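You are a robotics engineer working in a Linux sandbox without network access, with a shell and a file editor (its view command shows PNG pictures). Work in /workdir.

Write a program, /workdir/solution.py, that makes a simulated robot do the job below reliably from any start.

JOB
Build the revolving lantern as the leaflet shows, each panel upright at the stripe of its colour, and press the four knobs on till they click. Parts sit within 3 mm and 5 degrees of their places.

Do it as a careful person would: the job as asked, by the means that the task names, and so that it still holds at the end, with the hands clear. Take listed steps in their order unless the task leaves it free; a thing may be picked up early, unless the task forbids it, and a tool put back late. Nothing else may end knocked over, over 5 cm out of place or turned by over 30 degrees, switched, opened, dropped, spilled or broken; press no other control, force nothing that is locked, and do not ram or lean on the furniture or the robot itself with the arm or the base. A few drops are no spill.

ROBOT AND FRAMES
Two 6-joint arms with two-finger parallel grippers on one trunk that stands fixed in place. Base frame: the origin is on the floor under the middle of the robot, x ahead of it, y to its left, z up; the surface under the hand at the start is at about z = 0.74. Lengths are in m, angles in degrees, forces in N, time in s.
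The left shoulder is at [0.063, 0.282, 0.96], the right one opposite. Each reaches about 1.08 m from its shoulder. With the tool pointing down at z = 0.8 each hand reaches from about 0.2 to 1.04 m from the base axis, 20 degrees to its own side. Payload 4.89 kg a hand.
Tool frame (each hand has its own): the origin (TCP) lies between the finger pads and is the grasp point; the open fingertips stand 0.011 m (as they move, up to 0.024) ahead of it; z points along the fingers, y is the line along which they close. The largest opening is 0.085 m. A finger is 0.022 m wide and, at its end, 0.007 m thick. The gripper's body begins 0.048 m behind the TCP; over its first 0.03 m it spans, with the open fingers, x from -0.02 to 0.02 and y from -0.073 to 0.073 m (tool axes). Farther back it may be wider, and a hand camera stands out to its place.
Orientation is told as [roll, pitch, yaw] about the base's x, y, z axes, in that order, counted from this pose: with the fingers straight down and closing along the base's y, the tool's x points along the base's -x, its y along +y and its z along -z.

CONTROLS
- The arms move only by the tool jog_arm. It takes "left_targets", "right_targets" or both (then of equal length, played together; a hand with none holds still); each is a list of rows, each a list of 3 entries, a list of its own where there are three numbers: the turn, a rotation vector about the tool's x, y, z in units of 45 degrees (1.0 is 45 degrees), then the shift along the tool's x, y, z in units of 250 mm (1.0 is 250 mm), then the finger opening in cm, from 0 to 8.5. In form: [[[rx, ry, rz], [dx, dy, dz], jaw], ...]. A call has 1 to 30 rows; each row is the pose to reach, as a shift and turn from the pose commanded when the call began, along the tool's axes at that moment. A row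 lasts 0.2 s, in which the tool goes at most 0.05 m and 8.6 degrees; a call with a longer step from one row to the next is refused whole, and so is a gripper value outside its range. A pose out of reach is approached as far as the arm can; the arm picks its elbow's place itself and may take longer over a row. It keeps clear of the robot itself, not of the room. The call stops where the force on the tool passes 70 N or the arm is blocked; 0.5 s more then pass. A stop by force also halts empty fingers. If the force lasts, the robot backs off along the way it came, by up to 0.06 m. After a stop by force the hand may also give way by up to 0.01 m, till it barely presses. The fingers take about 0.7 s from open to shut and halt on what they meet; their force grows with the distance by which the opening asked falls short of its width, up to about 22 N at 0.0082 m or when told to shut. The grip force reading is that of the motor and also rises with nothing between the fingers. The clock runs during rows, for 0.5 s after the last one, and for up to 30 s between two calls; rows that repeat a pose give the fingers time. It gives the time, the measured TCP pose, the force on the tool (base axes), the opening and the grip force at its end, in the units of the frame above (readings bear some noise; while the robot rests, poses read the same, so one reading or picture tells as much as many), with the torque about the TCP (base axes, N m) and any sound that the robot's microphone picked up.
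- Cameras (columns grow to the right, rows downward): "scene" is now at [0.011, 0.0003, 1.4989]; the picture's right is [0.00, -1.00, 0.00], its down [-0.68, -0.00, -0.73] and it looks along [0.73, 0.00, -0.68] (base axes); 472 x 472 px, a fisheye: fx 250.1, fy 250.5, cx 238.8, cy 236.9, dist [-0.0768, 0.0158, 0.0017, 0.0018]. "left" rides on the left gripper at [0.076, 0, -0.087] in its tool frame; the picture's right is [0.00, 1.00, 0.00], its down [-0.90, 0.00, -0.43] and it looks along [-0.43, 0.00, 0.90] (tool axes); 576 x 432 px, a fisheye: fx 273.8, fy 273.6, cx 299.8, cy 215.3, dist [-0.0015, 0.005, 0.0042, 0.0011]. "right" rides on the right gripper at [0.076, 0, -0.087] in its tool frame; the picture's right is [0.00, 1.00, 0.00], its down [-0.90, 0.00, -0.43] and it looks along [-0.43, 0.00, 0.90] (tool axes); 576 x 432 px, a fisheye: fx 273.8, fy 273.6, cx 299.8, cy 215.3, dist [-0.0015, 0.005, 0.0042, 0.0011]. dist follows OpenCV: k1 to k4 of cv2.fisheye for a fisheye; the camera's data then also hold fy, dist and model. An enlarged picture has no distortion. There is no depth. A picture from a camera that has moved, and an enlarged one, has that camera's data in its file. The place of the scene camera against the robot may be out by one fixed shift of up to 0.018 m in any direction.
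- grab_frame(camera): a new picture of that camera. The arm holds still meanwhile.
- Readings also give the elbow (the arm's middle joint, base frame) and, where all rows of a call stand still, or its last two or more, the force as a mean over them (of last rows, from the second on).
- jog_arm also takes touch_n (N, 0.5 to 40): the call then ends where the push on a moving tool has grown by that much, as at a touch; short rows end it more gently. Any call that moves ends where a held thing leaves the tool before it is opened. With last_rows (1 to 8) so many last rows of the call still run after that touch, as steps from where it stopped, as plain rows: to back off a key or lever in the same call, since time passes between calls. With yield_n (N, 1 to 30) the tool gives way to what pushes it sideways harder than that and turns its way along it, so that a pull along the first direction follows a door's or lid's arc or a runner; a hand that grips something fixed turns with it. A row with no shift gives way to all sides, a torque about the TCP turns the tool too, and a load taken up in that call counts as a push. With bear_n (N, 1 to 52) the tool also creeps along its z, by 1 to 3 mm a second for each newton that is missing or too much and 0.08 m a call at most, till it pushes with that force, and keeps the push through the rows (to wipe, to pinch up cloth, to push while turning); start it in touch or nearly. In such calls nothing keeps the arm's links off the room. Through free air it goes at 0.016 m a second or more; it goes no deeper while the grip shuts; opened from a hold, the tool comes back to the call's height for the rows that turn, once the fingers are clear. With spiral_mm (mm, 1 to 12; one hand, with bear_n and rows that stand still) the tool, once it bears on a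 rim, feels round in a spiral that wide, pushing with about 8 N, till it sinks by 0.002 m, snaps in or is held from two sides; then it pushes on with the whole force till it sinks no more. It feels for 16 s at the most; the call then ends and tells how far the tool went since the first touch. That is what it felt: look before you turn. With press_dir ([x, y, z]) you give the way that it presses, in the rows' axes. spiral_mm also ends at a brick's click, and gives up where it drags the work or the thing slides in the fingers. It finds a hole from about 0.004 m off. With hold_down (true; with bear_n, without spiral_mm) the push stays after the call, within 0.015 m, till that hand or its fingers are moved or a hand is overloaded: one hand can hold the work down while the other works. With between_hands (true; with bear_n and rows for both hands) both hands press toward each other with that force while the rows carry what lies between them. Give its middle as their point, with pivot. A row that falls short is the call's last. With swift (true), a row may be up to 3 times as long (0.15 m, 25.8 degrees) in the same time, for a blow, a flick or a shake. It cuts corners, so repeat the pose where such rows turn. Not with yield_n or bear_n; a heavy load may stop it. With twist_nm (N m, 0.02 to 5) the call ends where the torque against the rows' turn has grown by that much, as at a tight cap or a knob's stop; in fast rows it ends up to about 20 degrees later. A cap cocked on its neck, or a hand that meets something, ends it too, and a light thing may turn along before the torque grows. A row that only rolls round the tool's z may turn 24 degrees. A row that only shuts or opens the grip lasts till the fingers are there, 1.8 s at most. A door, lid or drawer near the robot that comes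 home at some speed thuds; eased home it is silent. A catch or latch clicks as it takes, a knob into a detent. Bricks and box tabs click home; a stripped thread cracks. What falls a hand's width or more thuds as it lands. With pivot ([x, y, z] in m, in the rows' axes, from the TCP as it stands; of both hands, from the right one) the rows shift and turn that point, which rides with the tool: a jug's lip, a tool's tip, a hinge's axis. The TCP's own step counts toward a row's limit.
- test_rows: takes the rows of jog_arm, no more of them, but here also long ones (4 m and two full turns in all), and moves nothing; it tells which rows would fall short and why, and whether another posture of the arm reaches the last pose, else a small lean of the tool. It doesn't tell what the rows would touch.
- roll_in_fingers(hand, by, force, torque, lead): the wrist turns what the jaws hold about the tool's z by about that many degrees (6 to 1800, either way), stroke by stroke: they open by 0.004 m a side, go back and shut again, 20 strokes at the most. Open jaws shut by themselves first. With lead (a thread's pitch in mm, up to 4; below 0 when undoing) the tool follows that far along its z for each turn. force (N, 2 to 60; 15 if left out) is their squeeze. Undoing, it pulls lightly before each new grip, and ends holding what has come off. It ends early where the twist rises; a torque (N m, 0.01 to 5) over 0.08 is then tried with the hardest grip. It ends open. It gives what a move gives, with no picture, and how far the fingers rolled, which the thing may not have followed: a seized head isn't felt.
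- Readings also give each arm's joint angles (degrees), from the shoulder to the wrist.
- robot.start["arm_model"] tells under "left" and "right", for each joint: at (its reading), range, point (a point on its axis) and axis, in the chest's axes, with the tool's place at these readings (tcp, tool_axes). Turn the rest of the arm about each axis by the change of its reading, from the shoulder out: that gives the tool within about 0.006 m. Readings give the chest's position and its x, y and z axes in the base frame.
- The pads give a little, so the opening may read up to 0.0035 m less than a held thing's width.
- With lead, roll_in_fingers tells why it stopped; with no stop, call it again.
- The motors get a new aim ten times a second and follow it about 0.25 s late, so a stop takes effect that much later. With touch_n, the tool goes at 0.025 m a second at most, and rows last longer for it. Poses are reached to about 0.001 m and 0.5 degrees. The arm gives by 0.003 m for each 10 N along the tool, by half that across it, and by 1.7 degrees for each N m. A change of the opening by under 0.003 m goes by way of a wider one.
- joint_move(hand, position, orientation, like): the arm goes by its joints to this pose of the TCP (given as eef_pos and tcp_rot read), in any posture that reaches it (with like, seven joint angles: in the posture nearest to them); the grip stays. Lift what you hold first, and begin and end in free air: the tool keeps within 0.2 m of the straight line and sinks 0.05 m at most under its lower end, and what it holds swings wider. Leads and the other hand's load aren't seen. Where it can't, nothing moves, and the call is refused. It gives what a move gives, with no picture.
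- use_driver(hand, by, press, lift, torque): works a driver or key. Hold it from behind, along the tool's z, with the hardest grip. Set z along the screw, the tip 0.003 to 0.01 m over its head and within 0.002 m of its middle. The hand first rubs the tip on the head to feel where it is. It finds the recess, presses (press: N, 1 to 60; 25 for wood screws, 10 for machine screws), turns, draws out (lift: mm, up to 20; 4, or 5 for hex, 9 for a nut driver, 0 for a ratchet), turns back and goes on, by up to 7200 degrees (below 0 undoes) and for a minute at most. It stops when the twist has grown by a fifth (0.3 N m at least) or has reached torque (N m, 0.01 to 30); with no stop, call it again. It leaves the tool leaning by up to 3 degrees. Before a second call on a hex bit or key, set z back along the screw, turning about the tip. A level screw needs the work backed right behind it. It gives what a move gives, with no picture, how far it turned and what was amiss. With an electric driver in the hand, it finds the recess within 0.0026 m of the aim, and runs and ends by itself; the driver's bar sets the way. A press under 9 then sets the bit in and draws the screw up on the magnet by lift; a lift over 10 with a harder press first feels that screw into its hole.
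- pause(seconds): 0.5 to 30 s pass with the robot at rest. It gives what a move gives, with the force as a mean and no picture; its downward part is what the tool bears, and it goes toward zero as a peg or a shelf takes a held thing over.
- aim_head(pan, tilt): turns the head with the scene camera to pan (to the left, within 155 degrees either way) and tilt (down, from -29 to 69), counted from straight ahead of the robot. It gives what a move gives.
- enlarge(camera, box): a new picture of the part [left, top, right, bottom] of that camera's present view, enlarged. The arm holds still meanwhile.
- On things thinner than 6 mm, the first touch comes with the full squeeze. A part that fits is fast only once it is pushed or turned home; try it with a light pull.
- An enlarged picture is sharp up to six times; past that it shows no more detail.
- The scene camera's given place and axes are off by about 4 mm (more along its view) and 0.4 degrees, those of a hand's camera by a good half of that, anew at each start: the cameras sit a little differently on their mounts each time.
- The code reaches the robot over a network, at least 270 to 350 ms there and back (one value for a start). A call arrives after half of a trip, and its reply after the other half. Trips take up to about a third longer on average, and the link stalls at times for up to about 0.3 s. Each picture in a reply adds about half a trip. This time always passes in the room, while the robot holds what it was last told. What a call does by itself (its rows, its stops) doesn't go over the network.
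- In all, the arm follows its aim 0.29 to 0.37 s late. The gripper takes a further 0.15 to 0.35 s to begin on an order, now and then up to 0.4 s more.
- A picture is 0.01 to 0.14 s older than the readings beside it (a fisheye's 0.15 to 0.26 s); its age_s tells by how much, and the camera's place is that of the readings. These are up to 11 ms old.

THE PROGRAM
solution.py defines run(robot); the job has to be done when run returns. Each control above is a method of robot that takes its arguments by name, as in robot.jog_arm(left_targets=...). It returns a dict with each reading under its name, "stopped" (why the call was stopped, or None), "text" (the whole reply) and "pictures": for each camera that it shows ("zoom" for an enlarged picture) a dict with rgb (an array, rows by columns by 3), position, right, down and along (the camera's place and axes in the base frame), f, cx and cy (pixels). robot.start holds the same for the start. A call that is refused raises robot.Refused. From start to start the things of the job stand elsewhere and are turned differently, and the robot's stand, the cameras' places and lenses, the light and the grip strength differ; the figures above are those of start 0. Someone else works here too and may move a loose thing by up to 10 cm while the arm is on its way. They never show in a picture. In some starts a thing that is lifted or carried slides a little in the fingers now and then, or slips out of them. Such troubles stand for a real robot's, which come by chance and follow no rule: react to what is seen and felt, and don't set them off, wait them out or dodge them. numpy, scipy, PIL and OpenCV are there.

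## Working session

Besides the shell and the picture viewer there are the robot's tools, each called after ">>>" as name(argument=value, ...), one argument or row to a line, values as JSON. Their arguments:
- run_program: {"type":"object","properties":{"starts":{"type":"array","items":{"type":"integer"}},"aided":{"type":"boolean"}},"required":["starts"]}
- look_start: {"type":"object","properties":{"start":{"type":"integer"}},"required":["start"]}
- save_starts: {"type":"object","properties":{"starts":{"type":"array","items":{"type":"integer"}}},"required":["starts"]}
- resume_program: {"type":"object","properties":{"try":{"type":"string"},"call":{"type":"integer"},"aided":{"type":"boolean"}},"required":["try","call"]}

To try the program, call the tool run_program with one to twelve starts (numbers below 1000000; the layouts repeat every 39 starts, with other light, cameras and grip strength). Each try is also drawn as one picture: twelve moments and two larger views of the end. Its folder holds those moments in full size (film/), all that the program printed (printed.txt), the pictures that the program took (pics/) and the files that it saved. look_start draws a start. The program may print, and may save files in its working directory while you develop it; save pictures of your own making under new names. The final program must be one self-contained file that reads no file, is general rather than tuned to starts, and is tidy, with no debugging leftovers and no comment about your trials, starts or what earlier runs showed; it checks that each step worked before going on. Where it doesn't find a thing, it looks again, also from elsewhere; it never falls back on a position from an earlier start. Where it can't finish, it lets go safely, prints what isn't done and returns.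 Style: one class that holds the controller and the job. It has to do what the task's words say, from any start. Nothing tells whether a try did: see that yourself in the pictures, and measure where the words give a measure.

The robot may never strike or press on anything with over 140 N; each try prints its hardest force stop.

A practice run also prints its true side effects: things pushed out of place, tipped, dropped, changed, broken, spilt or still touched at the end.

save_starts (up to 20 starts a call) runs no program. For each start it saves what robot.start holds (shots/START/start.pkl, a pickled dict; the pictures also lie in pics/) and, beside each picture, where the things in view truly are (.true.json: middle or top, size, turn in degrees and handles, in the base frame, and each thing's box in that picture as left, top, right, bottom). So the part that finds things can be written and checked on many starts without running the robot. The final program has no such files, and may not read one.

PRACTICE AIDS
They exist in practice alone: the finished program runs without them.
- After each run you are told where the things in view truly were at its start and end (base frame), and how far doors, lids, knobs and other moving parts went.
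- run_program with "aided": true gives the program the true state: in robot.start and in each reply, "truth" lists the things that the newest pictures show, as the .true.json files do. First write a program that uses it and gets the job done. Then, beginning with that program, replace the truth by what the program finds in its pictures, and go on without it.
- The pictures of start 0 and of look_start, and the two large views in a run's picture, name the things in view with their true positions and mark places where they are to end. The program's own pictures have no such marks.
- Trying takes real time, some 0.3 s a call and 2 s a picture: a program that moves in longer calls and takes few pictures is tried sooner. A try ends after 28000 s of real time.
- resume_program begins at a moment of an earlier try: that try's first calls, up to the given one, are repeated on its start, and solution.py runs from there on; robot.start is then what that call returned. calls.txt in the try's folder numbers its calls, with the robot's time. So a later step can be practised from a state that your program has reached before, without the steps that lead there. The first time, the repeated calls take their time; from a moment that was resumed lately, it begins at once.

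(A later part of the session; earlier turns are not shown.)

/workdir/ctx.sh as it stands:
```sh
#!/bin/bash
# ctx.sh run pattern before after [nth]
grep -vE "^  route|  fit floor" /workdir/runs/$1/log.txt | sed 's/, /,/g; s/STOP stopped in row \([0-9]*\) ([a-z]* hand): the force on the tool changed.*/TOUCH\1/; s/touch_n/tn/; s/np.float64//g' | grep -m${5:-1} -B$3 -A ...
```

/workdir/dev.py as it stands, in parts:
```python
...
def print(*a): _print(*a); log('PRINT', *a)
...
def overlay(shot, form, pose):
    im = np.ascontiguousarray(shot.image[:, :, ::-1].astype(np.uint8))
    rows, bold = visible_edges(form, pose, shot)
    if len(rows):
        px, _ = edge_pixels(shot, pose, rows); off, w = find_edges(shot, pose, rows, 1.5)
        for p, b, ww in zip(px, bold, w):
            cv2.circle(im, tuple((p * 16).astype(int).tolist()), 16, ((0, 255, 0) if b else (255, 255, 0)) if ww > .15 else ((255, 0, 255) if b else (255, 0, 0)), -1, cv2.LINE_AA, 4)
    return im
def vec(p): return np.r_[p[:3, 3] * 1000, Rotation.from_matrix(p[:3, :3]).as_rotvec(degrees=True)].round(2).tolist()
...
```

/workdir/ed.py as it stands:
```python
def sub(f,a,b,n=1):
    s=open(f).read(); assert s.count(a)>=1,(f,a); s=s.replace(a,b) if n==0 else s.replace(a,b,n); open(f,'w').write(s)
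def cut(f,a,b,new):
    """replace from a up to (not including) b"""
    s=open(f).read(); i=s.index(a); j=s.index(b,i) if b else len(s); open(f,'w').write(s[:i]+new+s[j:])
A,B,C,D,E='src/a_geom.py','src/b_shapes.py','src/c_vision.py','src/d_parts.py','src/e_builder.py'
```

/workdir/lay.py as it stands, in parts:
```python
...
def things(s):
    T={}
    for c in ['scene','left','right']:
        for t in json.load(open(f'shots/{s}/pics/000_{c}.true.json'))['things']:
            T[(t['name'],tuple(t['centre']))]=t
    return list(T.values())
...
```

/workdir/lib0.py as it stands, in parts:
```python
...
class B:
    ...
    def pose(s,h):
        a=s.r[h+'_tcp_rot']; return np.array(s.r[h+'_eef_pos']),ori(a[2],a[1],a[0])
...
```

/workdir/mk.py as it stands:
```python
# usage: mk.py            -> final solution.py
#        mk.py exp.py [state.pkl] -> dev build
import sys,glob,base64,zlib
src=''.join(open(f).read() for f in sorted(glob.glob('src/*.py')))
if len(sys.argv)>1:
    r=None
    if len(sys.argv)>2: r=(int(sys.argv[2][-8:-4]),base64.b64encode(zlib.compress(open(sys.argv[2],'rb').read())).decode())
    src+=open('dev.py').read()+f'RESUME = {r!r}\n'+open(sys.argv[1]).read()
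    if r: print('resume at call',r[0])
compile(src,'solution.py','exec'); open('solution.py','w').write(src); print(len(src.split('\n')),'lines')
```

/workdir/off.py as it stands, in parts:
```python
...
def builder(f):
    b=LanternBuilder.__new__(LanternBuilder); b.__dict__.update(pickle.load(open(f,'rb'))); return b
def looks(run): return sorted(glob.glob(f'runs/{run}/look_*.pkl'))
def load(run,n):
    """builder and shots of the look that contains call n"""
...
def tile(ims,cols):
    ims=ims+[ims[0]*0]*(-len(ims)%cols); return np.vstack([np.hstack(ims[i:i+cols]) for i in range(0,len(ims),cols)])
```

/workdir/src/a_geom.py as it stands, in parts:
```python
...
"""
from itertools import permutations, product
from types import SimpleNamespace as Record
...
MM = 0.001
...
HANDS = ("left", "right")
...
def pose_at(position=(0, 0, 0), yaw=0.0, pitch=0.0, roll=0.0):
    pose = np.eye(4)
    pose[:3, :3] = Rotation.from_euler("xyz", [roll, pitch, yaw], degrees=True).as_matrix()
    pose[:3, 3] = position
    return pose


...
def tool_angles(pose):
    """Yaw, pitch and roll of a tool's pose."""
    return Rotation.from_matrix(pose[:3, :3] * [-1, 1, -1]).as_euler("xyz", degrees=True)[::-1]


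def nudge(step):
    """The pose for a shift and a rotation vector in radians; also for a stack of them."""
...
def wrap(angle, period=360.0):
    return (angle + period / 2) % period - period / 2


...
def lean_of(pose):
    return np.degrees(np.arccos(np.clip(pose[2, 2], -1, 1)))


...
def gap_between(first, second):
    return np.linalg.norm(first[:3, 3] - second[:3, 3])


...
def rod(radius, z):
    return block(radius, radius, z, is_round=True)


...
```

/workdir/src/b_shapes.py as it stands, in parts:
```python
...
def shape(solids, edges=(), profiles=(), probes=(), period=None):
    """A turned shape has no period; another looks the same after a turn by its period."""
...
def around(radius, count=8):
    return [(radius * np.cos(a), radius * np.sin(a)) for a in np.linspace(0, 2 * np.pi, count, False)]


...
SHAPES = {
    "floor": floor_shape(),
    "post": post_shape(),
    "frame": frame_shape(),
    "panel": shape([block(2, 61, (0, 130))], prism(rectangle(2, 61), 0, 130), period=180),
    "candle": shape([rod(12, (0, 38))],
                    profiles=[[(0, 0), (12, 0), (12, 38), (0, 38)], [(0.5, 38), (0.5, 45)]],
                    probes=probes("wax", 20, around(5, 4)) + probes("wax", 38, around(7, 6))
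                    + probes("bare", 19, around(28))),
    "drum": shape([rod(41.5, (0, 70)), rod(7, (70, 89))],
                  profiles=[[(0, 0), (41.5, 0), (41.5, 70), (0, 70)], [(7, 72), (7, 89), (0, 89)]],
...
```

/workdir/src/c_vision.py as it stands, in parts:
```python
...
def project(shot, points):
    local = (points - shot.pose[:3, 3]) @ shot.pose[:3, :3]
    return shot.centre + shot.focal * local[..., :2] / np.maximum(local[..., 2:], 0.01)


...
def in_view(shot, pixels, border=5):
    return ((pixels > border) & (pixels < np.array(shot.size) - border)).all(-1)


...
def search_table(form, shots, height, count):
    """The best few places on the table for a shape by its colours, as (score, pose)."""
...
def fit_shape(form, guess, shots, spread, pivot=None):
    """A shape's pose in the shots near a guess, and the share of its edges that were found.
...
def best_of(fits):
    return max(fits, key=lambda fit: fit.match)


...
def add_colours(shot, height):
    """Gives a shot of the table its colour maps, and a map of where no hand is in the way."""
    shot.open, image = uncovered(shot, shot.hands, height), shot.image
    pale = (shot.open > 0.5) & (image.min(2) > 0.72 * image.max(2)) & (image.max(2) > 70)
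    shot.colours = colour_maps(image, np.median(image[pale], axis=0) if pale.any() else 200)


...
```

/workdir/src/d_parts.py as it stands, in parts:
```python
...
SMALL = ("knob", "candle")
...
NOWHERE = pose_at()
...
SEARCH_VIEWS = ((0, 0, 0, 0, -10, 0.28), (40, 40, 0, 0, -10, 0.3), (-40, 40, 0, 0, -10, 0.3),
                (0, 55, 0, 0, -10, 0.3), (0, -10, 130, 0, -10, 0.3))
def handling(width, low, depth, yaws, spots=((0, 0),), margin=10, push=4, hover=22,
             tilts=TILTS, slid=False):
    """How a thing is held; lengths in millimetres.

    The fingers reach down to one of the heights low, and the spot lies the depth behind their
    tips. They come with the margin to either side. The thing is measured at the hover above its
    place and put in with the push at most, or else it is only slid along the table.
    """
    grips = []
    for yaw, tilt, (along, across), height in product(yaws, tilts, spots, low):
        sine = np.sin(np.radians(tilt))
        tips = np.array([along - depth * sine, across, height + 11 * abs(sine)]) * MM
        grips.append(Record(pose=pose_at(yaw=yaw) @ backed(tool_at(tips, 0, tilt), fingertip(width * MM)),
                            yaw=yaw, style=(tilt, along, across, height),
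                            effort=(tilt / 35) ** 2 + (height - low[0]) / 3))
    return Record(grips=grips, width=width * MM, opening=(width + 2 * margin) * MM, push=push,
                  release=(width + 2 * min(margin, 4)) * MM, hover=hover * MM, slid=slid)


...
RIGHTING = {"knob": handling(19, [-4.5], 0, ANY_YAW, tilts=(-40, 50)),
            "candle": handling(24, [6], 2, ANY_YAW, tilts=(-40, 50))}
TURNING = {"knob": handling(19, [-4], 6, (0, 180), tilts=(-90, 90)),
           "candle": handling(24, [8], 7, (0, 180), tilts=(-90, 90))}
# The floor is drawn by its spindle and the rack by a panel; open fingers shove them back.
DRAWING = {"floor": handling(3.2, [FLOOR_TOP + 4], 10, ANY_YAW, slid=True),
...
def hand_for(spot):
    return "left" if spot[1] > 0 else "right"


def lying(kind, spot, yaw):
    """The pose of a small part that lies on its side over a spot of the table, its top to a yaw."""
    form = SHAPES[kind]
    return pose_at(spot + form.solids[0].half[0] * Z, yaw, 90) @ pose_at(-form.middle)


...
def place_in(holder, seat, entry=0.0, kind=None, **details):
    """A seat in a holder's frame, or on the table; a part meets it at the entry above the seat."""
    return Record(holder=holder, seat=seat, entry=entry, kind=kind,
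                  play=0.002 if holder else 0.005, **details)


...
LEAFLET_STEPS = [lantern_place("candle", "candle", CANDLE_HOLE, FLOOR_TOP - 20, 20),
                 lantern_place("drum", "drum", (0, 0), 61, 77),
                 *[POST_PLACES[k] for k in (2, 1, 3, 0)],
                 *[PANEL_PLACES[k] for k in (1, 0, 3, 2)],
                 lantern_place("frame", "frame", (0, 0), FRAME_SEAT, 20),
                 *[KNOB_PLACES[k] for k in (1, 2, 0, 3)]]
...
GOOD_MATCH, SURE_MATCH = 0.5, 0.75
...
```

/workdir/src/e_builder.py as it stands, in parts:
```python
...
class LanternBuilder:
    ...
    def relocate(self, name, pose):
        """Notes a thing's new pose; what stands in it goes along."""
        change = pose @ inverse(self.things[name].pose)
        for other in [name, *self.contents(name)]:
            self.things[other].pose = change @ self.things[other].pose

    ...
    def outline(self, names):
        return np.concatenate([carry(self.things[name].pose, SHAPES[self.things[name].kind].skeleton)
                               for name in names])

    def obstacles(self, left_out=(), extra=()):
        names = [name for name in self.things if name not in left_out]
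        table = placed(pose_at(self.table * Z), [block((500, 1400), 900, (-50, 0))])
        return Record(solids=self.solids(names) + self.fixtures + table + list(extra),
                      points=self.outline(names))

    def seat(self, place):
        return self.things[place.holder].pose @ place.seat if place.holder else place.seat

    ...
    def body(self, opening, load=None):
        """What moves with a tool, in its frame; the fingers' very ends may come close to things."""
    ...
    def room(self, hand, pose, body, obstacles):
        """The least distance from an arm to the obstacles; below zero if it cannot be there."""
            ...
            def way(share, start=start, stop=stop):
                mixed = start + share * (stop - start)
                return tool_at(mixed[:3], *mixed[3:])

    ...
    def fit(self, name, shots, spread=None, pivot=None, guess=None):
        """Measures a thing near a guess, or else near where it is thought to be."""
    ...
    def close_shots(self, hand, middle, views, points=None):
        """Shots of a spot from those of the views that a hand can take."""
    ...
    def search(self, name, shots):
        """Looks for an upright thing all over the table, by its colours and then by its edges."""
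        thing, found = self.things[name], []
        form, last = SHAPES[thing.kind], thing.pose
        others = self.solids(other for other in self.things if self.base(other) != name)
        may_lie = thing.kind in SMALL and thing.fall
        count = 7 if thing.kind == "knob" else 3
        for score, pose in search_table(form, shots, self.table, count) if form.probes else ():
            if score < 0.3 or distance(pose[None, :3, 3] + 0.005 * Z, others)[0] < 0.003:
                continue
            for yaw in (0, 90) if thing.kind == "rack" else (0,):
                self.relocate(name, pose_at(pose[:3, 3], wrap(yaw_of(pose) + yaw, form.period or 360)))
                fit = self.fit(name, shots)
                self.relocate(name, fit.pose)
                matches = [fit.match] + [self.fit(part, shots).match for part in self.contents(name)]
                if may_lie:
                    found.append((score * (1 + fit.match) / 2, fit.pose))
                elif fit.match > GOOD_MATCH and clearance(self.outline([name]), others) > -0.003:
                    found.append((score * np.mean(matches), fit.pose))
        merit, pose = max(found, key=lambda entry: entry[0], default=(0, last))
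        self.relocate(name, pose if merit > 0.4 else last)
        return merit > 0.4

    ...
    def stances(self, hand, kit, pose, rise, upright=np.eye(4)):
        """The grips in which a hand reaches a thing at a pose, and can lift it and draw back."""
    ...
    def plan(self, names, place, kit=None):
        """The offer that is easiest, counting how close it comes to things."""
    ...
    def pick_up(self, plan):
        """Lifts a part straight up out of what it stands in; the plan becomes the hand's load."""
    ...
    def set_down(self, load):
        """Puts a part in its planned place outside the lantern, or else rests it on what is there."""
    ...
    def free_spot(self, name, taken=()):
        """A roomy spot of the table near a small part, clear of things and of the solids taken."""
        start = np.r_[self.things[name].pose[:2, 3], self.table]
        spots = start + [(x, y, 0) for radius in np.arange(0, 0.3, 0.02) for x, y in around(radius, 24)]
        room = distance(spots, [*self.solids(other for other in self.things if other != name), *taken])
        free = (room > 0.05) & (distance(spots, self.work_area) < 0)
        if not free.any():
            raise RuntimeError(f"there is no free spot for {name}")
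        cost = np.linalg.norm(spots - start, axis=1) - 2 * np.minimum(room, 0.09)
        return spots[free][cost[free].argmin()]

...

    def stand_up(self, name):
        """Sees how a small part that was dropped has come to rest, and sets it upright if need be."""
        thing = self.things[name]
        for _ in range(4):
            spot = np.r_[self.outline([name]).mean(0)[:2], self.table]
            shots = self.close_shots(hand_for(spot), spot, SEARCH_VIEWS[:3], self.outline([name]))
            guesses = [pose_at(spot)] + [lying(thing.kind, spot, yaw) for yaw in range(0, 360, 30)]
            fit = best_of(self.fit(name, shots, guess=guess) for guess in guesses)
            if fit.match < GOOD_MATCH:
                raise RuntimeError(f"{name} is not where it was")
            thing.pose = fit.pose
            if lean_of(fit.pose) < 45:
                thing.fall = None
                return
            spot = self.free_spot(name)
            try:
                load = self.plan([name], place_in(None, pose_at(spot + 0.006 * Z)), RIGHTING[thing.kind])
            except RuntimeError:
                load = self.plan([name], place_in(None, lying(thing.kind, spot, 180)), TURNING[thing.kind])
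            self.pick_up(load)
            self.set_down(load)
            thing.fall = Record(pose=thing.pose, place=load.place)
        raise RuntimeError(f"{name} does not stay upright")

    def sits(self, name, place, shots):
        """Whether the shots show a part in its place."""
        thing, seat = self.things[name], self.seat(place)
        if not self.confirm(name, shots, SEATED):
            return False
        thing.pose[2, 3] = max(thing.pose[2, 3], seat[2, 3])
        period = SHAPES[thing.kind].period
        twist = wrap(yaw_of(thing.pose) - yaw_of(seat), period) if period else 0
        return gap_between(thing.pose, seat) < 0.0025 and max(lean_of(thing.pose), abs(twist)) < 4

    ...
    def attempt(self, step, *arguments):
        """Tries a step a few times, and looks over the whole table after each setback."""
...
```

```bash
cd /workdir && for r in 030_start18 030_start5; do W=150 ./ctx.sh $r "STANDUP candle" 22 62 | grep -E "candle|plan|PRINT|TOUCH|==" | sed 's/ T\[[^]]*\]//' | head -36; echo; done
```

```text
  fit candle @108 m0.36 d[-3.26,-0.04,0.0,0.0,0.0,0.0] at[ 0.8427 -0.508   0.7388] 1.9s
  fit candle @108 m0.23 d[0.58,-5.71,0.0,0.0,0.0,0.0] at[ 1.1796 -0.6157  0.7388] 1.9s
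  fit candle @108 m0.45 d[0.24,6.89,0.0,0.0,0.0,0.0] at[1.0982 0.3209 0.7388] 1.9s
== MOUNT candle call 124 t345.4
== STANDUP candle call 124 t345.4
  fit candle @128 m0.19 d[3.25,-8.13,0.0,0.0,0.0,0.0] at[ 0.846  -0.5162  0.7388] 1.3s
  fit candle @128 m0.22 d[-15.15,2.58,11.94,-2.96,91.65,2.98] at[ 0.8276 -0.5055  0.7508] 1.4s
  fit candle @128 m0.30 d[-8.92,-10.79,12.17,-27.4,87.55,27.1] at[ 0.8338 -0.5188  0.751 ] 1.8s
  fit candle @128 m0.53 d[-1.7,-18.61,11.95,-39.59,83.24,39.85] at[ 0.841  -0.5266  0.7508] 1.5s
  fit candle @128 m0.65 d[3.17,-21.74,12.93,-50.55,76.73,52.32] at[ 0.8459 -0.5298  0.7518] 1.5s
  fit candle @128 m0.18 d[12.82,-19.65,11.73,-109.17,50.81,90.0] at[ 0.8556 -0.5277  0.7506] 1.5s
  fit candle @128 m0.18 d[17.67,-14.87,11.48,-129.54,27.42,101.13] at[ 0.8604 -0.5229  0.7503] 1.9s
  fit candle @128 m0.25 d[21.2,3.89,12.51,-99.26,4.29,146.51] at[ 0.8639 -0.5041  0.7514] 1.7s
  fit candle @128 m0.43 d[20.52,9.77,11.97,90.61,28.39,-120.58] at[ 0.8633 -0.4983  0.7508] 1.7s
  fit candle @128 m0.60 d[17.42,13.41,12.33,83.7,56.72,-86.07] at[ 0.8602 -0.4946  0.7512] 1.6s
  fit candle @128 m0.36 d[8.87,16.15,12.26,73.69,64.91,-75.09] at[ 0.8516 -0.4919  0.7511] 1.7s
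  fit candle @128 m0.26 d[-8.12,7.47,12.01,47.82,93.18,-37.89] at[ 0.8346 -0.5006  0.7509] 1.9s
  fit candle @128 m0.19 d[-15.06,0.98,11.81,22.24,94.67,-19.72] at[ 0.8277 -0.5071  0.7507] 1.5s
 plan ['candle'] ('candle','right',array([  0.,-40.,  0.]),array([-0.0141, 0.    , 0.0314]),-20,(4.88)) 0.3s
  fit candle @143 m0.89 d[0.25,-0.11,-0.45,2.65,4.64,-0.02] at[ 0.8458 -0.5302  0.7515] 0.5s
  fit candle @152 m0.74 d[-0.61,-0.21,2.53,0.01,-3.48,0.11] at[ 0.85   -0.5307  0.7666] 0.9s
  fit candle @156 m0.82 d[-0.4,0.15,0.02,-0.13,-0.05,0.01] at[ 0.8466 -0.5295  0.7526] 1.0s
  fit candle @168 m0.74 d[-4.3,0.04,-6.0,0.0,0.0,20.0] at[ 0.8419 -0.5283  0.7388] 1.4s
  fit candle @168 m0.37 d[-10.75,-2.75,5.73,-21.02,113.71,13.71] at[ 0.8349 -0.5287  0.7506] 1.5s
  fit candle @168 m0.39 d[-10.15,-7.38,6.0,-45.88,90.64,39.62] at[ 0.8338 -0.5332  0.7508] 1.4s
  fit candle @168 m0.18 d[-7.79,-9.85,5.64,-67.1,77.28,61.08] at[ 0.8352 -0.5364  0.7505] 1.3s
  fit candle @168 m0.24 d[5.07,-26.28,6.19,-91.4,64.69,77.29] at[ 0.8417 -0.5562  0.751 ] 1.3s
  fit candle @168 m0.30 d[18.87,-12.98,6.27,-108.52,31.14,109.69] at[ 0.8592 -0.5484  0.7511] 1.5s
  fit candle @168 m0.29 d[21.02,-11.61,5.99,-114.1,25.02,113.37] at[ 0.8617 -0.5479  0.7508] 1.6s
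  fit candle @168 m0.29 d[22.93,7.22,5.86,119.99,16.51,-117.87] at[ 0.8699 -0.5308  0.7507] 1.5s
  fit candle @168 m0.30 d[11.36,22.81,5.91,94.5,49.84,-93.17] at[ 0.8644 -0.5122  0.7508] 1.3s

  fit candle @108 m0.47 d[2.93,4.13,0.0,0.0,0.0,0.0] at[1.1699 0.6211 0.7407] 1.9s
  fit candle @108 m0.38 d[4.84,8.71,0.0,0.0,0.0,0.0] at[1.0698 0.2657 0.7407] 1.8s
  fit candle @108 m0.15 d[-0.83,-3.17,0.0,0.0,0.0,0.0] at[ 1.2022 -0.6642  0.7407] 1.6s
== MOUNT candle call 124 t344.3
== STANDUP candle call 124 t344.3
  fit candle @129 m0.13 d[3.94,-3.65,0.0,0.0,0.0,0.0] at[1.1739 0.6175 0.7407] 1.0s
  fit candle @129 m0.15 d[-13.98,7.65,11.92,-9.65,84.24,9.95] at[1.1559 0.6288 0.7526] 0.8s
  fit candle @129 m0.17 d[-17.24,-17.58,11.63,-19.4,104.16,12.13] at[1.1527 0.6036 0.7524] 1.0s
  fit candle @129 m0.11 d[-7.51,-17.75,12.16,-30.52,70.96,41.63] at[1.1624 0.6034 0.7529] 1.0s
  fit candle @129 m0.11 d[-1.01,-18.77,12.03,-75.21,65.53,74.54] at[1.1689 0.6024 0.7527] 1.0s
  fit candle @129 m0.11 d[8.02,-14.65,11.91,-93.01,51.67,91.33] at[1.178  0.6065 0.7526] 1.2s
  fit candle @129 m0.18 d[13.29,-4.97,12.25,-105.91,32.57,109.31] at[1.1832 0.6162 0.753 ] 1.1s
  fit candle @129 m0.18 d[24.59,9.12,11.97,-115.66,11.63,127.65] at[1.1945 0.6302 0.7527] 0.9s
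  fit candle @129 m0.13 d[20.21,14.55,12.07,98.19,10.12,-133.43] at[1.1901 0.6357 0.7528] 0.9s
  fit candle @129 m0.08 d[17.22,20.89,12.08,73.96,46.39,-96.98] at[1.1872 0.642  0.7528] 1.0s
  fit candle @129 m0.17 d[-2.02,24.03,12.16,49.91,60.13,-72.15] at[1.1679 0.6452 0.7529] 1.0s
  fit candle @129 m0.17 d[-10.9,19.1,12.08,37.98,72.17,-46.81] at[1.159  0.6402 0.7528] 1.0s
  fit candle @129 m0.14 d[-19.26,15.33,11.94,27.65,87.09,-27.5] at[1.1507 0.6365 0.7527] 1.2s
PRINT Setback: candle is not where it was.
  fit candle @138 m0.69 d[-0.65,2.05,0.0,0.0,0.0,0.0] at[ 0.8994 -0.4369  0.7407] 1.8s
  fit candle @138 m0.07 d[-0.04,0.79,0.0,0.0,0.0,0.0] at[ 1.2    -0.6542  0.7407] 1.6s
  fit candle @138 m0.08 d[-0.23,0.68,0.0,0.0,0.0,0.0] at[ 1.1668 -0.6543  0.7407] 1.7s
== MOUNT candle call 154 t463.6
== STANDUP candle call 154 t463.6
  fit candle @158 m0.75 d[2.11,1.16,0.0,0.0,0.0,0.0] at[ 0.9015 -0.4358  0.7407] 1.4s
  fit candle @158 m0.23 d[-16.86,0.94,11.79,0.28,109.27,0.07] at[ 0.8825 -0.436   0.7525] 1.6s
  fit candle @158 m0.38 d[-13.21,-9.51,12.21,-22.06,67.54,29.89] at[ 0.8861 -0.4465  0.7529] 1.6s
  fit candle @158 m0.34 d[-9.97,-9.57,12.0,-25.26,70.48,37.51] at[ 0.8894 -0.4465  0.7527] 1.5s
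```

```bash
cd /workdir && python - <<'E'
from off import *
ims=[]
for run,st,name in (('030_start5',752,'knob 2'),('030_start16',752,'knob 3'),('030_start18',124,'candle'),('030_start5',124,'candle')):
    ns=[int(f[-8:-4]) for f in looks(run) if int(f[-8:-4])>st][:4]
    b=load(run,ns[3])[0]
    if name[0]=='k': b=builder(glob.glob(f'runs/{run}/end_*')[0])
    print(vec(b.things[name].pose))
    for n in ns[:3]:
        s=load(run,n)[1][-1]; ims.append(cv2.resize(overlay(s,SHAPES[name.split()[0]],b.things[name].pose),(330,330)))
cv2.imwrite('v.png',tile(ims,6))
E
```

```text
[848.19, 331.28, 749.16, 5.49, 96.77, -6.29]
[869.19, 298.13, 749.78, 133.84, 4.42, -115.57]
[845.9, -529.78, 751.78, -50.55, 76.73, 52.32]
[1169.93, 621.13, 740.72, 0.0, 0.0, 0.0]
```

View /workdir/v.png

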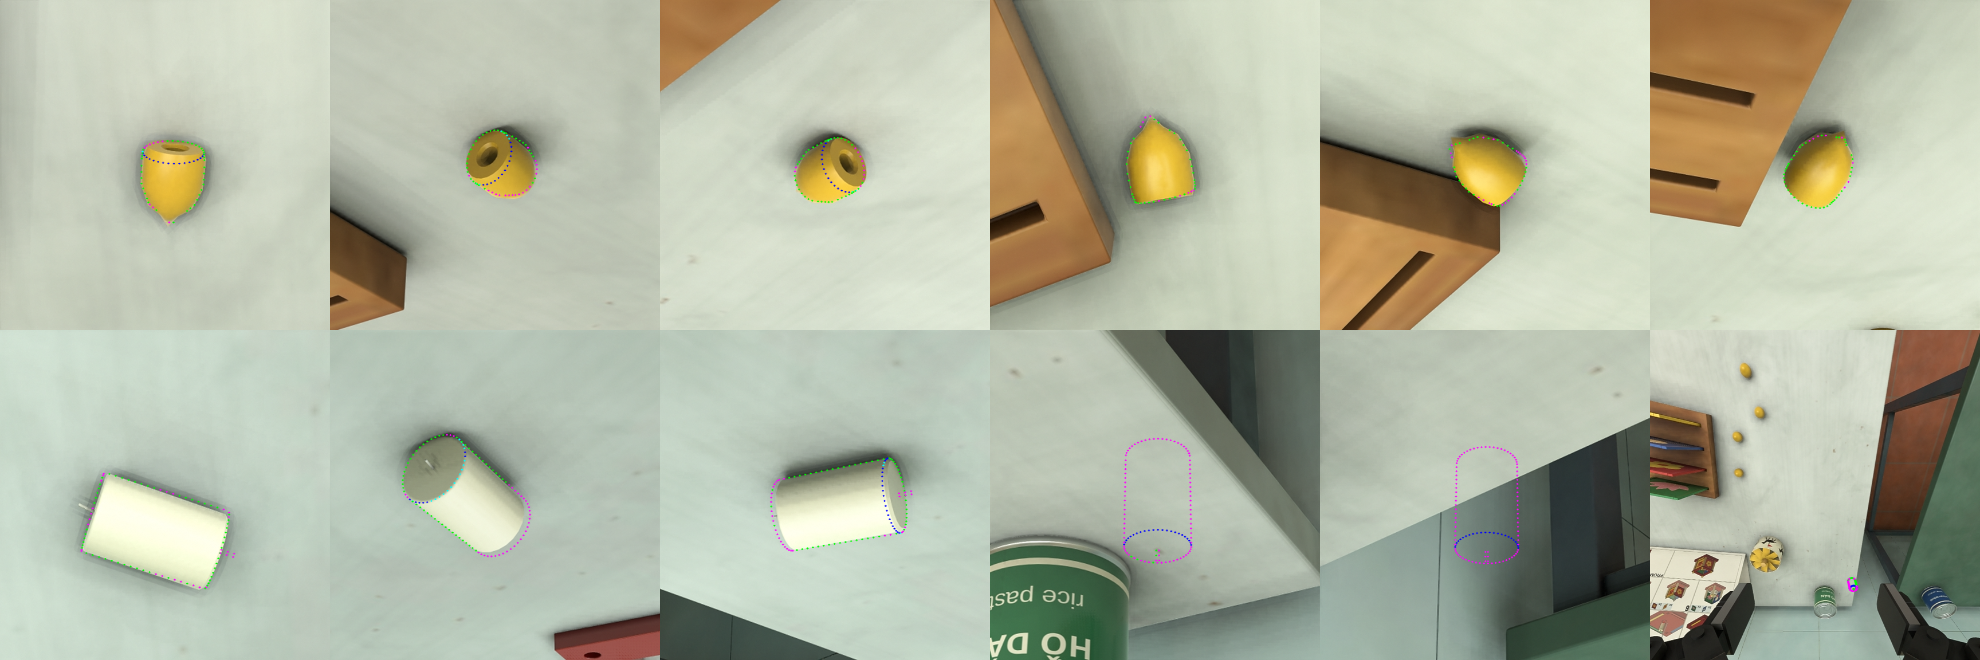

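```bash
cd /workdir && cat > t25.py <<'E'
from off import *
run='030_start5'
ns=[int(f[-8:-4]) for f in looks(run) if 107<int(f[-8:-4])<=124]
b=load(run,ns[0])[0]; shots=[load(run,n)[1][-1] for n in ns]
for s in shots: add_colours(s,b.table)
for sc,p in search_table(SHAPES['candle'],shots,b.table,8): print(round(float(sc),2),p[:2,3])
ims=[]
for s in shots:
    px=project(s,np.array([[.9,-.436,.76]]))[0].astype(int)
    if in_view(s,px,30):
        x,y=px; c=lambda im:cv2.resize(im[y-30:y+30,x-30:x+30],(300,300),interpolation=0)
        ims+=[c(s.image[:,:,::-1].astype(np.uint8)),c(np.uint8(255*np.dstack([s.colours['wax'],s.colours['bare'],s.open])))]
cv2.imwrite('v.png',tile(ims,6))
run='030_start18'
ns=[int(f[-8:-4]) for f in looks(run) if int(f[-8:-4])>124][:3]
b=builder(f'runs/{run}/state_0124.pkl'); shots=[load(run,n)[1][-1] for n in ns]
p=nudge([.8459,-.52978,.75178,*np.radians([-50.55,76.73,52.32])]); m=SHAPES['candle'].middle
flip=pose_at(2*m,0,180)
f=b.fit('candle',shots,guess=p); print(f.match); f=b.fit('candle',shots,guess=f.pose); print(f.match)
g=b.fit('candle',shots,guess=f.pose@flip); print(g.match)
cv2.imwrite('v.png',np.vstack([cv2.imread('v.png'),np.hstack([cv2.resize(overlay(s,SHAPES['candle'],g.pose),(600,600)) for s in shots])]))
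E
python t25.py
```

```text
0.8 [1.167 0.617]
0.79 [1.065 0.257]
0.79 [ 1.203 -0.661]
0.76 [1.203 0.617]
0.74 [ 1.182 -0.658]
0.74 [ 0.903 -0.436]
0.73 [ 1.026 -0.124]
0.72 [1.224 0.614]
0.7194076166105908
0.7217802109938704
0.7695262146680033
```

View /workdir/v.png

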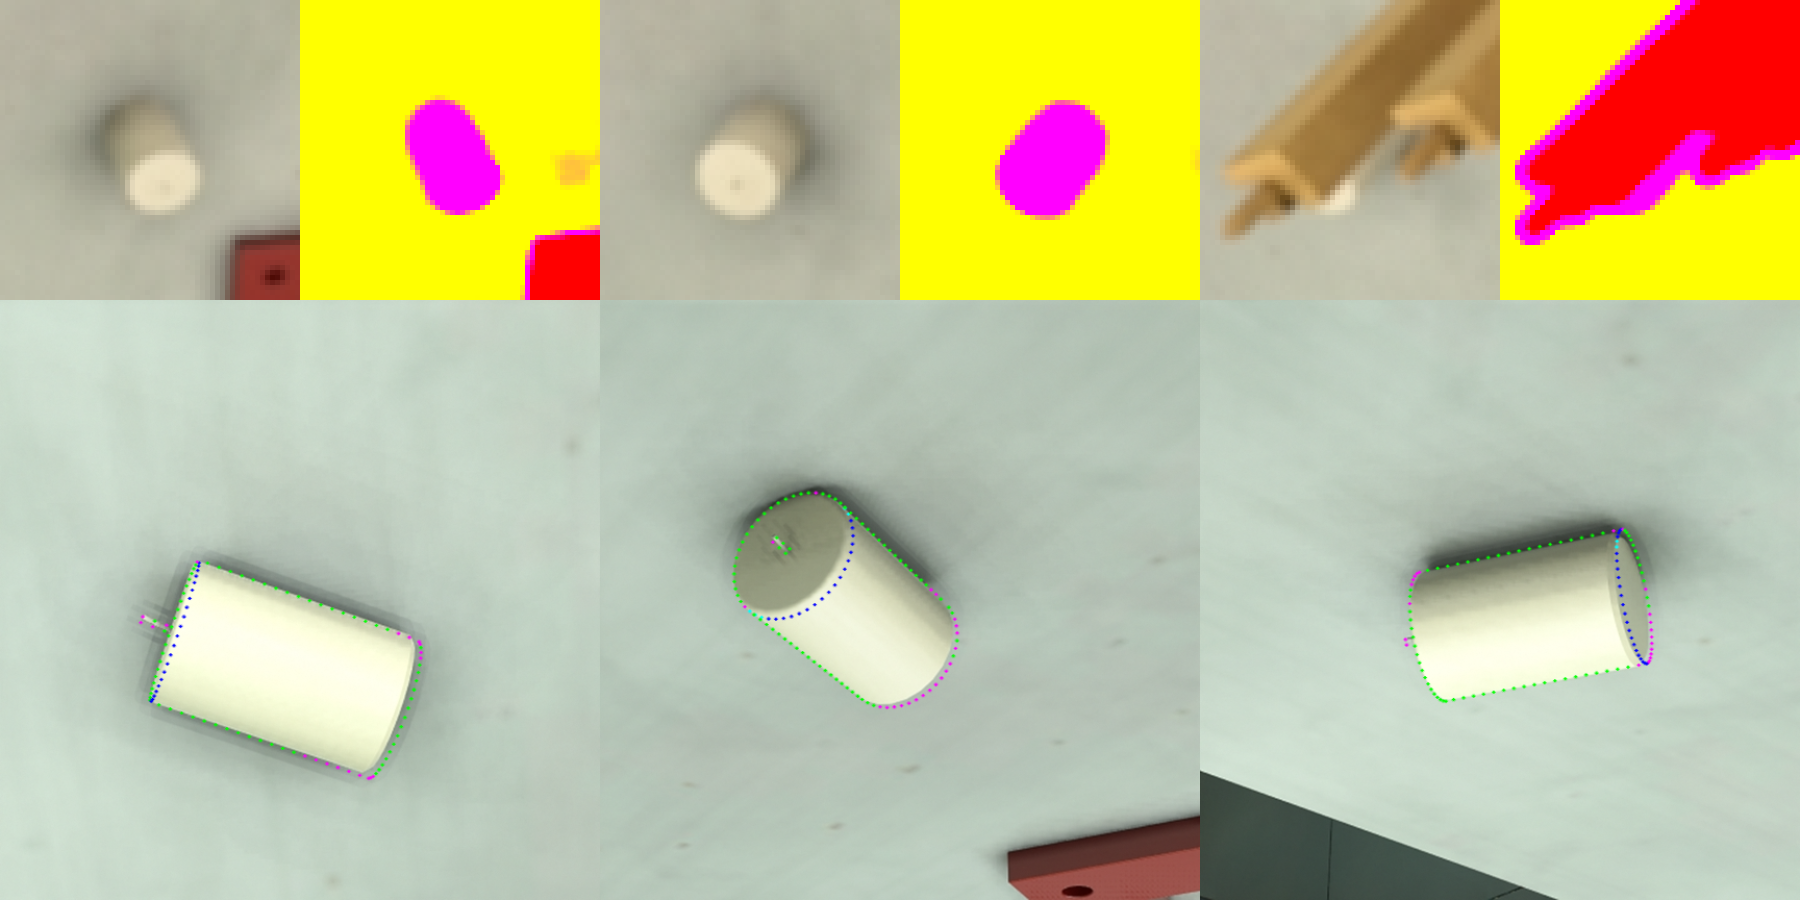

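```bash
cd /workdir && cat > t26.py <<'E'
from off import *
import off
for run,name in (('030_start5','knob 2'),('030_start16','knob 3')):
    b=builder(glob.glob(f'runs/{run}/end_*')[0]); b.relocate('floor',builder(f'runs/{run}/state_0752.pkl').things['floor'].pose)
    t=b.things[name]; spot=b.free_spot(name); print(run,vec(t.pose),spot)
    for kit,place in ((RIGHTING['knob'],place_in(None,pose_at(spot+.006*Z))),(TURNING['knob'],place_in(None,lying('knob',spot,180)))):
        offers=b.offers([name],place,kit); print(' offers',len(offers),[len(list(b.stances(h,kit,t.pose,.012))) for h in HANDS],[len(list(b.stances(h,kit,place.seat,.022))) for h in HANDS])
        wide,narrow=b.body(kit.opening),b.body(kit.release); s,e=b.obstacles(),b.obstacles([name])
        seen=set()
        for o in offers:
            if id(o.take) in seen: continue
            seen.add(id(o.take))
            print('  ',o.take.hand,o.take.grip.yaw,o.take.grip.style,tool_angles(o.take.poses[0]).round(),round(b.room(o.take.hand,o.take.poses[0],wide,s)*1e3,1),round(b.room(o.put.hand,o.put.poses[0],narrow,e)*1e3,1))
E
python t26.py; cat >> t25.py <<'E'
for h in (35,36,36.5,37,38):
    SHAPES['candle']=shape([rod(12,(0,h))],profiles=[[(0,0),(12,0),(12,h),(0,h)],[(.6,h),(.6,h+6)]]); flip=pose_at((0,0,h*MM),0,180)
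    f=b.fit('candle',shots,guess=g.pose); f=b.fit('candle',shots,guess=f.pose); print(h,f.match,b.fit('candle',shots,guess=f.pose@flip).match)
E
python t25.py | tail -5
```

```text
030_start5 [848.19, 331.28, 749.16, 5.49, 96.77, -6.29] [0.8623 0.3454 0.7407]
 offers 0 [0, 0] [19, 0]
 offers 0 [1, 0] [1, 0]
030_start16 [869.19, 298.13, 749.78, 133.84, 4.42, -115.57] [0.8537 0.3561 0.7392]
 offers 191 [19, 1] [20, 0]
   left 120 (-40, 0, 0, -4.5) [-132.  -17.  117.] -53.8 4.9
   left 100 (-40, 0, 0, -4.5) [-127.   -3.  103.] -62.5 4.9
   left 80 (-40, 0, 0, -4.5) [-125.   13.   90.] -74.3 4.9
   left 280 (-40, 0, 0, -4.5) [134.  13. -90.] -77.4 4.9
   left 60 (-40, 0, 0, -4.5) [-127.   28.   77.] -72.9 4.9
   left 300 (-40, 0, 0, -4.5) [136.  29. -76.] -77.2 4.9
   left 40 (-40, 0, 0, -4.5) [-134.   42.   60.] -35.9 4.9
   left 320 (-40, 0, 0, -4.5) [143.  43. -59.] -31.7 4.9
   left 140 (-40, 0, 0, -4.5) [-142.  -29.  134.] -53.7 4.9
   left 260 (-40, 0, 0, -4.5) [ 135.   -2. -103.] -60.1 4.9
   left 180 (50, 0, 0, -4.5) [  5. -48.  -1.] -10.4 4.3
   left 160 (50, 0, 0, -4.5) [-13. -45.  28.] -12.9 4.3
   left 200 (50, 0, 0, -4.5) [ 23. -45. -29.] -4.0 4.3
   left 140 (50, 0, 0, -4.5) [-27. -37.  52.] -13.0 4.3
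   left 220 (50, 0, 0, -4.5) [ 36. -37. -53.] -13.2 4.3
   left 120 (50, 0, 0, -4.5) [-34. -26.  71.] -50.5 4.3
   left 240 (50, 0, 0, -4.5) [ 42. -25. -72.] -59.1 4.3
   left 280 (50, 0, 0, -4.5) [  43.    0. -103.] -70.8 4.3
   left 300 (50, 0, 0, -4.5) [  39.   12. -119.] -67.8 4.3
 offers 1 [1, 0] [1, 0]
   left 180 (90, 0, 0, -4) [ 4. -8. -0.] -10.7 7.8
35 0.7149164067571246 0.7100444390226589
36 0.7973233739530893 0.7926044151527977
36.5 0.8092829427470172 0.8063007908339035
37 0.8472398794671627 0.8135344965501382
38 0.7567183505385375 0.7219983694615151
```

```bash
cd /workdir && python - <<'E'
from ed import *
sub(B,'''    "candle": shape([rod(12, (0, 38))],
                    profiles=[[(0, 0), (12, 0), (12, 38), (0, 38)], [(0.5, 38), (0.5, 45)]],
                    probes=probes("wax", 20, around(5, 4)) + probes("wax", 38, around(7, 6))
                    + probes("bare", 19, around(28))),
''','''    "candle": shape([rod(12, (0, 37))], profiles=[[(0, 0), (12, 0), (12, 37), (0, 37)]],
                    probes=probes("wax", 20, around(5, 4)) + probes("wax", 37, around(7, 6))
                    + probes("bare", 19, around(28))),
    "wick": shape([rod(12, (0, 37))], profiles=[[(0.6, z), (0.6, z + 1)] for z in range(38, 42)]),
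''')
cut(E,"    def stand_up(self","    def sits(self",'''    def study(self, name):
        """Sees whether a small part that was dropped stands or lies, and which way."""
        thing = self.things[name]
        spot = np.r_[self.outline([name]).mean(0)[:2], self.table]
        shots = self.close_shots(hand_for(spot), spot, SEARCH_VIEWS[:3], self.outline([name]))
        guesses = [pose_at(spot)] + [lying(thing.kind, spot, yaw) for yaw in range(0, 360, 30)]
        fit = best_of(self.fit(name, shots, guess=guess) for guess in guesses)
        fit = self.fit(name, shots, guess=fit.pose)
        if fit.match < GOOD_MATCH:
            raise RuntimeError(f"{name} is not where it was")
        thing.pose = fit.pose
        if thing.kind == "candle" and lean_of(fit.pose) > 45:
            ends = [fit.pose, fit.pose @ pose_at(2 * SHAPES["candle"].middle, pitch=180)]
            thing.pose = max(ends, key=lambda pose: fit_shape(
                SHAPES["wick"], pose, shots, (0.3, 0.3, 0, 0, 0, 0)).match)

    def plan_righting(self, name):
        """A plan that sets a lying part upright, or else lays it with its top toward the robot."""
        spot, kind = self.free_spot(name), self.things[name].kind
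        ways = [(pose_at(spot + 0.006 * Z), RIGHTING[kind])]
        ways += [(lying(kind, spot, yaw), TURNING[kind]) for yaw in (180, 140, -140, 100, -100)]
        for pose, kit in ways:
            with suppress(RuntimeError):
                return self.plan([name], place_in(None, pose), kit)
        raise RuntimeError(f"no hand can set {name} upright")

    def stand_up(self, name):
        thing = self.things[name]
        for _ in range(4):
            self.study(name)
            if lean_of(thing.pose) < 45:
                thing.fall = None
                return
            load = self.plan_righting(name)
            self.pick_up(load)
            self.set_down(load)
            thing.fall = Record(pose=thing.pose, place=load.place)
        raise RuntimeError(f"{name} does not stay upright")

''')
sub(A,"from itertools","from contextlib import suppress\nfrom itertools")
cut(E,"        may_lie = thing.kind in SMALL","            if score < 0.3",'''        count = 8 if thing.kind in SMALL else 3
        for score, pose in search_table(form, shots, self.table, count) if form.probes else ():
''')
sub(E,'''                if may_lie:
''','''                if thing.kind in SMALL and thing.fall and gap_between(pose, thing.fall.pose) < 0.25:
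''')
E
cat > t27.py <<'E'
from off import *
b=builder('runs/030_start5/state_0752.pkl')
for n,t in b.things.items():
    if n in('rack','post block') or (t.kind=='knob' and n!='knob 2'): t.pose=NOWHERE
name=sys.argv[1]; t=b.things[name]; t.holder=None
for x,y in ((.65,.2),(.68,.45),(.85,.33),(.98,.42),(.95,.22),(.9,-.45)):
    out=[]
    for yaw in range(0,360,45):
        t.pose=lying(t.kind,np.array([x,y,b.table]),yaw); r=''
        for k in range(3):
            try: p=b.plan_righting(name)
            except RuntimeError as e: r+='X'; break
            t.pose=p.place.seat@p.turn
            if lean_of(t.pose)<45: r+=f'U{p.cost:.0f}'; break
            r+='t'
        out.append(r)
    print(x,y,out,flush=True)
E
python t27.py 'knob 2' > f1.txt & python t27.py candle > f2.txt; wait; cat f1.txt f2.txt
cat > t28.py <<'E'
from off import *
run='030_start18'
ns=[int(f[-8:-4]) for f in looks(run) if int(f[-8:-4])>124][:3]
b=builder(f'runs/{run}/state_0124.pkl'); shots=[load(run,n)[1][-1] for n in ns]; b.close_shots=lambda *a: shots
b.study('candle'); p=b.things['candle'].pose; print(vec(p),p[:3,2])
print([fit_shape(SHAPES["wick"], q, shots, (0.3, 0.3, 0, 0, 0, 0)).match for q in (p,p @ pose_at(2 * SHAPES["candle"].middle, pitch=180))])
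E
python t28.py
```

```text
0.65 0.2 ['U9', 'U8', 'U8', 'U9', 'U9', 'U9', 'tU9', 'tU9']
0.68 0.45 ['U9', 'U8', 'U8', 'U8', 'U9', 'U9', 'U8', 'U8']
0.85 0.33 ['tU9', 'tU9', 'U8', 'U9', 'U9', 'U9', 'U8', 'tU9']
0.98 0.42 ['X', 'X', 'X', 'U9', 'U9', 'U9', 'X', 'X']
0.95 0.22 ['tU9', 'X', 'U8', 'U9', 'U9', 'U9', 'X', 'X']
0.9 -0.45 ['tU9', 'tU9', 'U8', 'U9', 'U9', 'U9', 'U9', 'tU9']
0.65 0.2 ['U6', 'U5', 'U5', 'U5', 'U6', 'U5', 'tU6', 'tU6']
0.68 0.45 ['U6', 'U5', 'U5', 'U5', 'U6', 'U5', 'U5', 'U5']
0.85 0.33 ['tU5', 'tU6', 'U9', 'U6', 'U6', 'U7', 'X', 'tU6']
0.98 0.42 ['X', 'X', 'X', 'U5', 'U6', 'U5', 'X', 'X']
0.95 0.22 ['X', 'X', 'U5', 'U5', 'U6', 'U6', 'X', 'X']
0.9 -0.45 ['tU5', 'tU6', 'U5', 'U5', 'U6', 'U5', 'U5', 'tU6']
[863.26, -496.24, 751.07, 47.46, -79.26, 49.05] [-0.4669 -0.884   0.0234]
[np.float64(0.6481481481481481), np.float64(0.12936538539949086)]
```

```bash
cd /workdir && python - <<'E'
from ed import *
cut(D,'TURNING = {','# The floor is drawn','''FROM_ABOVE = (-110, -90, -70, 70, 90, 110)
TURNING = {"knob": handling(19, [-4], 3, (0, 180), tilts=FROM_ABOVE),
           "candle": handling(24, [8], 5, (0, 180), tilts=FROM_ABOVE)}
''')
sub(E,'''        cost = np.linalg.norm(spots - start, axis=1) - 2 * np.minimum(room, 0.09)
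''','''        cost = (np.linalg.norm(spots - start, axis=1) - 2 * np.minimum(room, 0.09)
                + 2 * np.maximum(spots[:, 0] - 0.82, 0))
''')
sub(D,"effort=(tilt / 35) ** 2 +","effort=(wrap(tilt, 90 if abs(tilt) > 60 else 360) / 35) ** 2 +")
sub(D,"effort=(wrap(tilt, 90 if abs(tilt) > 60 else 360) / 35) ** 2 +","effort=((tilt - tilts[0]) / 35) ** 2 +")
sub(D,"FROM_ABOVE = (-110, -90, -70, 70, 90, 110)","FROM_ABOVE = (90, 70, 110, -90, -70, -110)")
sub(D,"effort=((tilt - tilts[0]) / 35) ** 2 +","effort=((abs(tilt) - abs(tilts[0])) / 35) ** 2 +")
E
python t27.py 'knob 2' > f1.txt & python t27.py candle > f2.txt; wait; cat f1.txt f2.txt; grep -n "tilts=" src/d_parts.py
```

```text
0.65 0.2 ['U6', 'U5', 'U5', 'U5', 'U5', 'U5', 'tU5', 'tU5']
0.68 0.45 ['U7', 'U5', 'U5', 'U5', 'U5', 'U5', 'U5', 'U5']
0.85 0.33 ['tU5', 'tU5', 'U5', 'U5', 'U5', 'U5', 'U5', 'tU5']
0.98 0.42 ['tU5', 'tU5', 'X', 'U5', 'U5', 'U5', 'X', 'tU5']
0.95 0.22 ['tU5', 'tU5', 'U5', 'U5', 'U5', 'U5', 'tU5', 'tU5']
0.9 -0.45 ['tU5', 'tU5', 'U5', 'U5', 'U5', 'U5', 'U5', 'tU5']
0.65 0.2 ['U3', 'U2', 'U2', 'U2', 'U2', 'U2', 'tU2', 'tU2']
0.68 0.45 ['U3', 'U2', 'U2', 'U2', 'U2', 'U2', 'U2', 'U2']
0.85 0.33 ['tU2', 'tU2', 'U5', 'U3', 'U2', 'U4', 'X', 'tU2']
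0.98 0.42 ['tU2', 'tU2', 'X', 'U2', 'U2', 'U2', 'X', 'tU2']
0.95 0.22 ['tU2', 'tU2', 'U2', 'U3', 'U2', 'U2', 'tU2', 'tU2']
0.9 -0.45 ['tU2', 'tU2', 'U2', 'U2', 'U2', 'U2', 'U2', 'tU2']
26:             tilts=TILTS, slid=False):
54:PINCHING = handling(4, [116, 124], 15, (90, 270), PANEL_SPOTS, margin=2.5, push=6, tilts=TILTS[:7])
56:RIGHTING = {"knob": handling(19, [-4.5], 0, ANY_YAW, tilts=(-40, 50)),
57:            "candle": handling(24, [6], 2, ANY_YAW, tilts=(-40, 50))}
59:TURNING = {"knob": handling(19, [-4], 3, (0, 180), tilts=FROM_ABOVE),
60:           "candle": handling(24, [8], 5, (0, 180), tilts=FROM_ABOVE)}
66:                          tilts=(-18, -25, -35), slid=True)
```

```bash
cd /workdir && cat > xr.py <<'E'
def experiment(b):
    for place in [p for p in LEAFLET_STEPS if p.title not in b.built][:COUNT]: b.attempt(b.mount, place)
E
cat > xr.sh <<'E'
(echo "COUNT=${3:-1}"; cat xr.py) > xr_.py; python mk.py xr_.py runs/$1/state_$2.pkl
E
sed -i 's/\[:COUNT\]/[:COUNT]/' xr.py; sh xr.sh 030_start5 0752
```

```text
resume at call 752
1838 lines
```

>>> resume_program(
  try="030_start5",
  call=752,
)

```text
start 5: the program ran to its end; ended at 2529 s after 138 calls; force stops 1, the hardest at 75 N; side effects: none; picture: runs/031_start5/film.png
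truly, at the start (base frame, m): stub candle middle [0.901, -0.436, 0.759], turned 57.0 degrees; picture drum middle [1.039, 0.358, 0.784], turned -104.0 degrees; grooved post middle [0.749, -0.194, 0.836], turned -70.0 degrees; grooved post middle [0.766, -0.243, 0.836], turned -70.0 degrees; grooved post middle [0.784, -0.292, 0.836], turned -70.0 degrees; grooved post middle [0.802, -0.341, 0.836], turned -70.0 degrees; red blossom panel middle [0.801, 0.189, 0.813], turned -101.0 degrees; yellow butterfly panel middle [0.719, 0.205, 0.813], turned -101.0 degrees; green lotus panel middle [0.842, 0.18, 0.813], turned -101.0 degrees; blue moon panel middle [0.76, 0.197, 0.813], turned -101.0 degrees; top frame middle [1.018, -0.305, 0.744], turned -173.0 degrees; corner knob middle [0.651, 0.369, 0.752], turned 154.0 degrees; corner knob middle [0.712, 0.384, 0.752], turned -135.0 degrees; corner knob middle [0.753, 0.329, 0.752], turned 19.0 degrees; corner knob middle [0.825, 0.315, 0.752], turned 68.0 degrees; panel block middle [0.784, 0.192, 0.753], turned -101.0 degrees
truly, at the end (base frame, m): stub candle middle [0.869, -0.444, 0.752], turned 104.0 degrees; picture drum middle [0.746, -0.022, 0.846], turned -146.0 degrees; grooved post middle [0.817, 0.041, 0.836], turned 177.0 degrees; grooved post middle [0.682, 0.047, 0.836], turned -93.0 degrees; grooved post middle [0.679, -0.083, 0.835], turned -3.0 degrees; grooved post middle [0.808, -0.089, 0.835], turned 88.0 degrees; red blossom panel middle [0.795, 0.179, 0.822], turned -101.0 degrees; yellow butterfly panel middle [0.715, 0.205, 0.813], turned -100.0 degrees; green lotus panel middle [0.839, 0.183, 0.813], turned -100.0 degrees; blue moon panel middle [0.749, 0.047, 0.934], turned -179.0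 degrees; top frame middle [1.018, -0.305, 0.744], turned -173.0 degrees; corner knob middle [0.651, 0.369, 0.752], turned 154.0 degrees; corner knob middle [0.712, 0.384, 0.752], turned -135.0 degrees; corner knob middle [0.753, 0.329, 0.752], turned 19.0 degrees; corner knob middle [0.825, 0.315, 0.752], turned 68.0 degrees; panel block middle [0.783, 0.193, 0.753], turned -100.0 degrees
Setback: knob 2 is not where it was.
Setback: something is in the way of knob 2.
Setback: something is in the way of knob 2.
Setback: the left arm was stopped: stopped in row 4 (left hand): the force on the tool passed its limit at 75 N (the readings are from after the stop); the commanded pose is now the measured one.
Setback: something is in the way of knob 2.
 for place in [p for p in LEAFLET_STEPS if p.title not in b.built][:COUNT]: b.attempt(b.mount, place)
                                                                               ~~~~~~~~~^^^^^^^^^^^^^^^^
  File "solution.py", line 1714, in attempt
    raise RuntimeError(f"the step '{step.__name__.replace('_', ' ')}' failed again and again")
RuntimeError: the step 'mount' failed again and again
```

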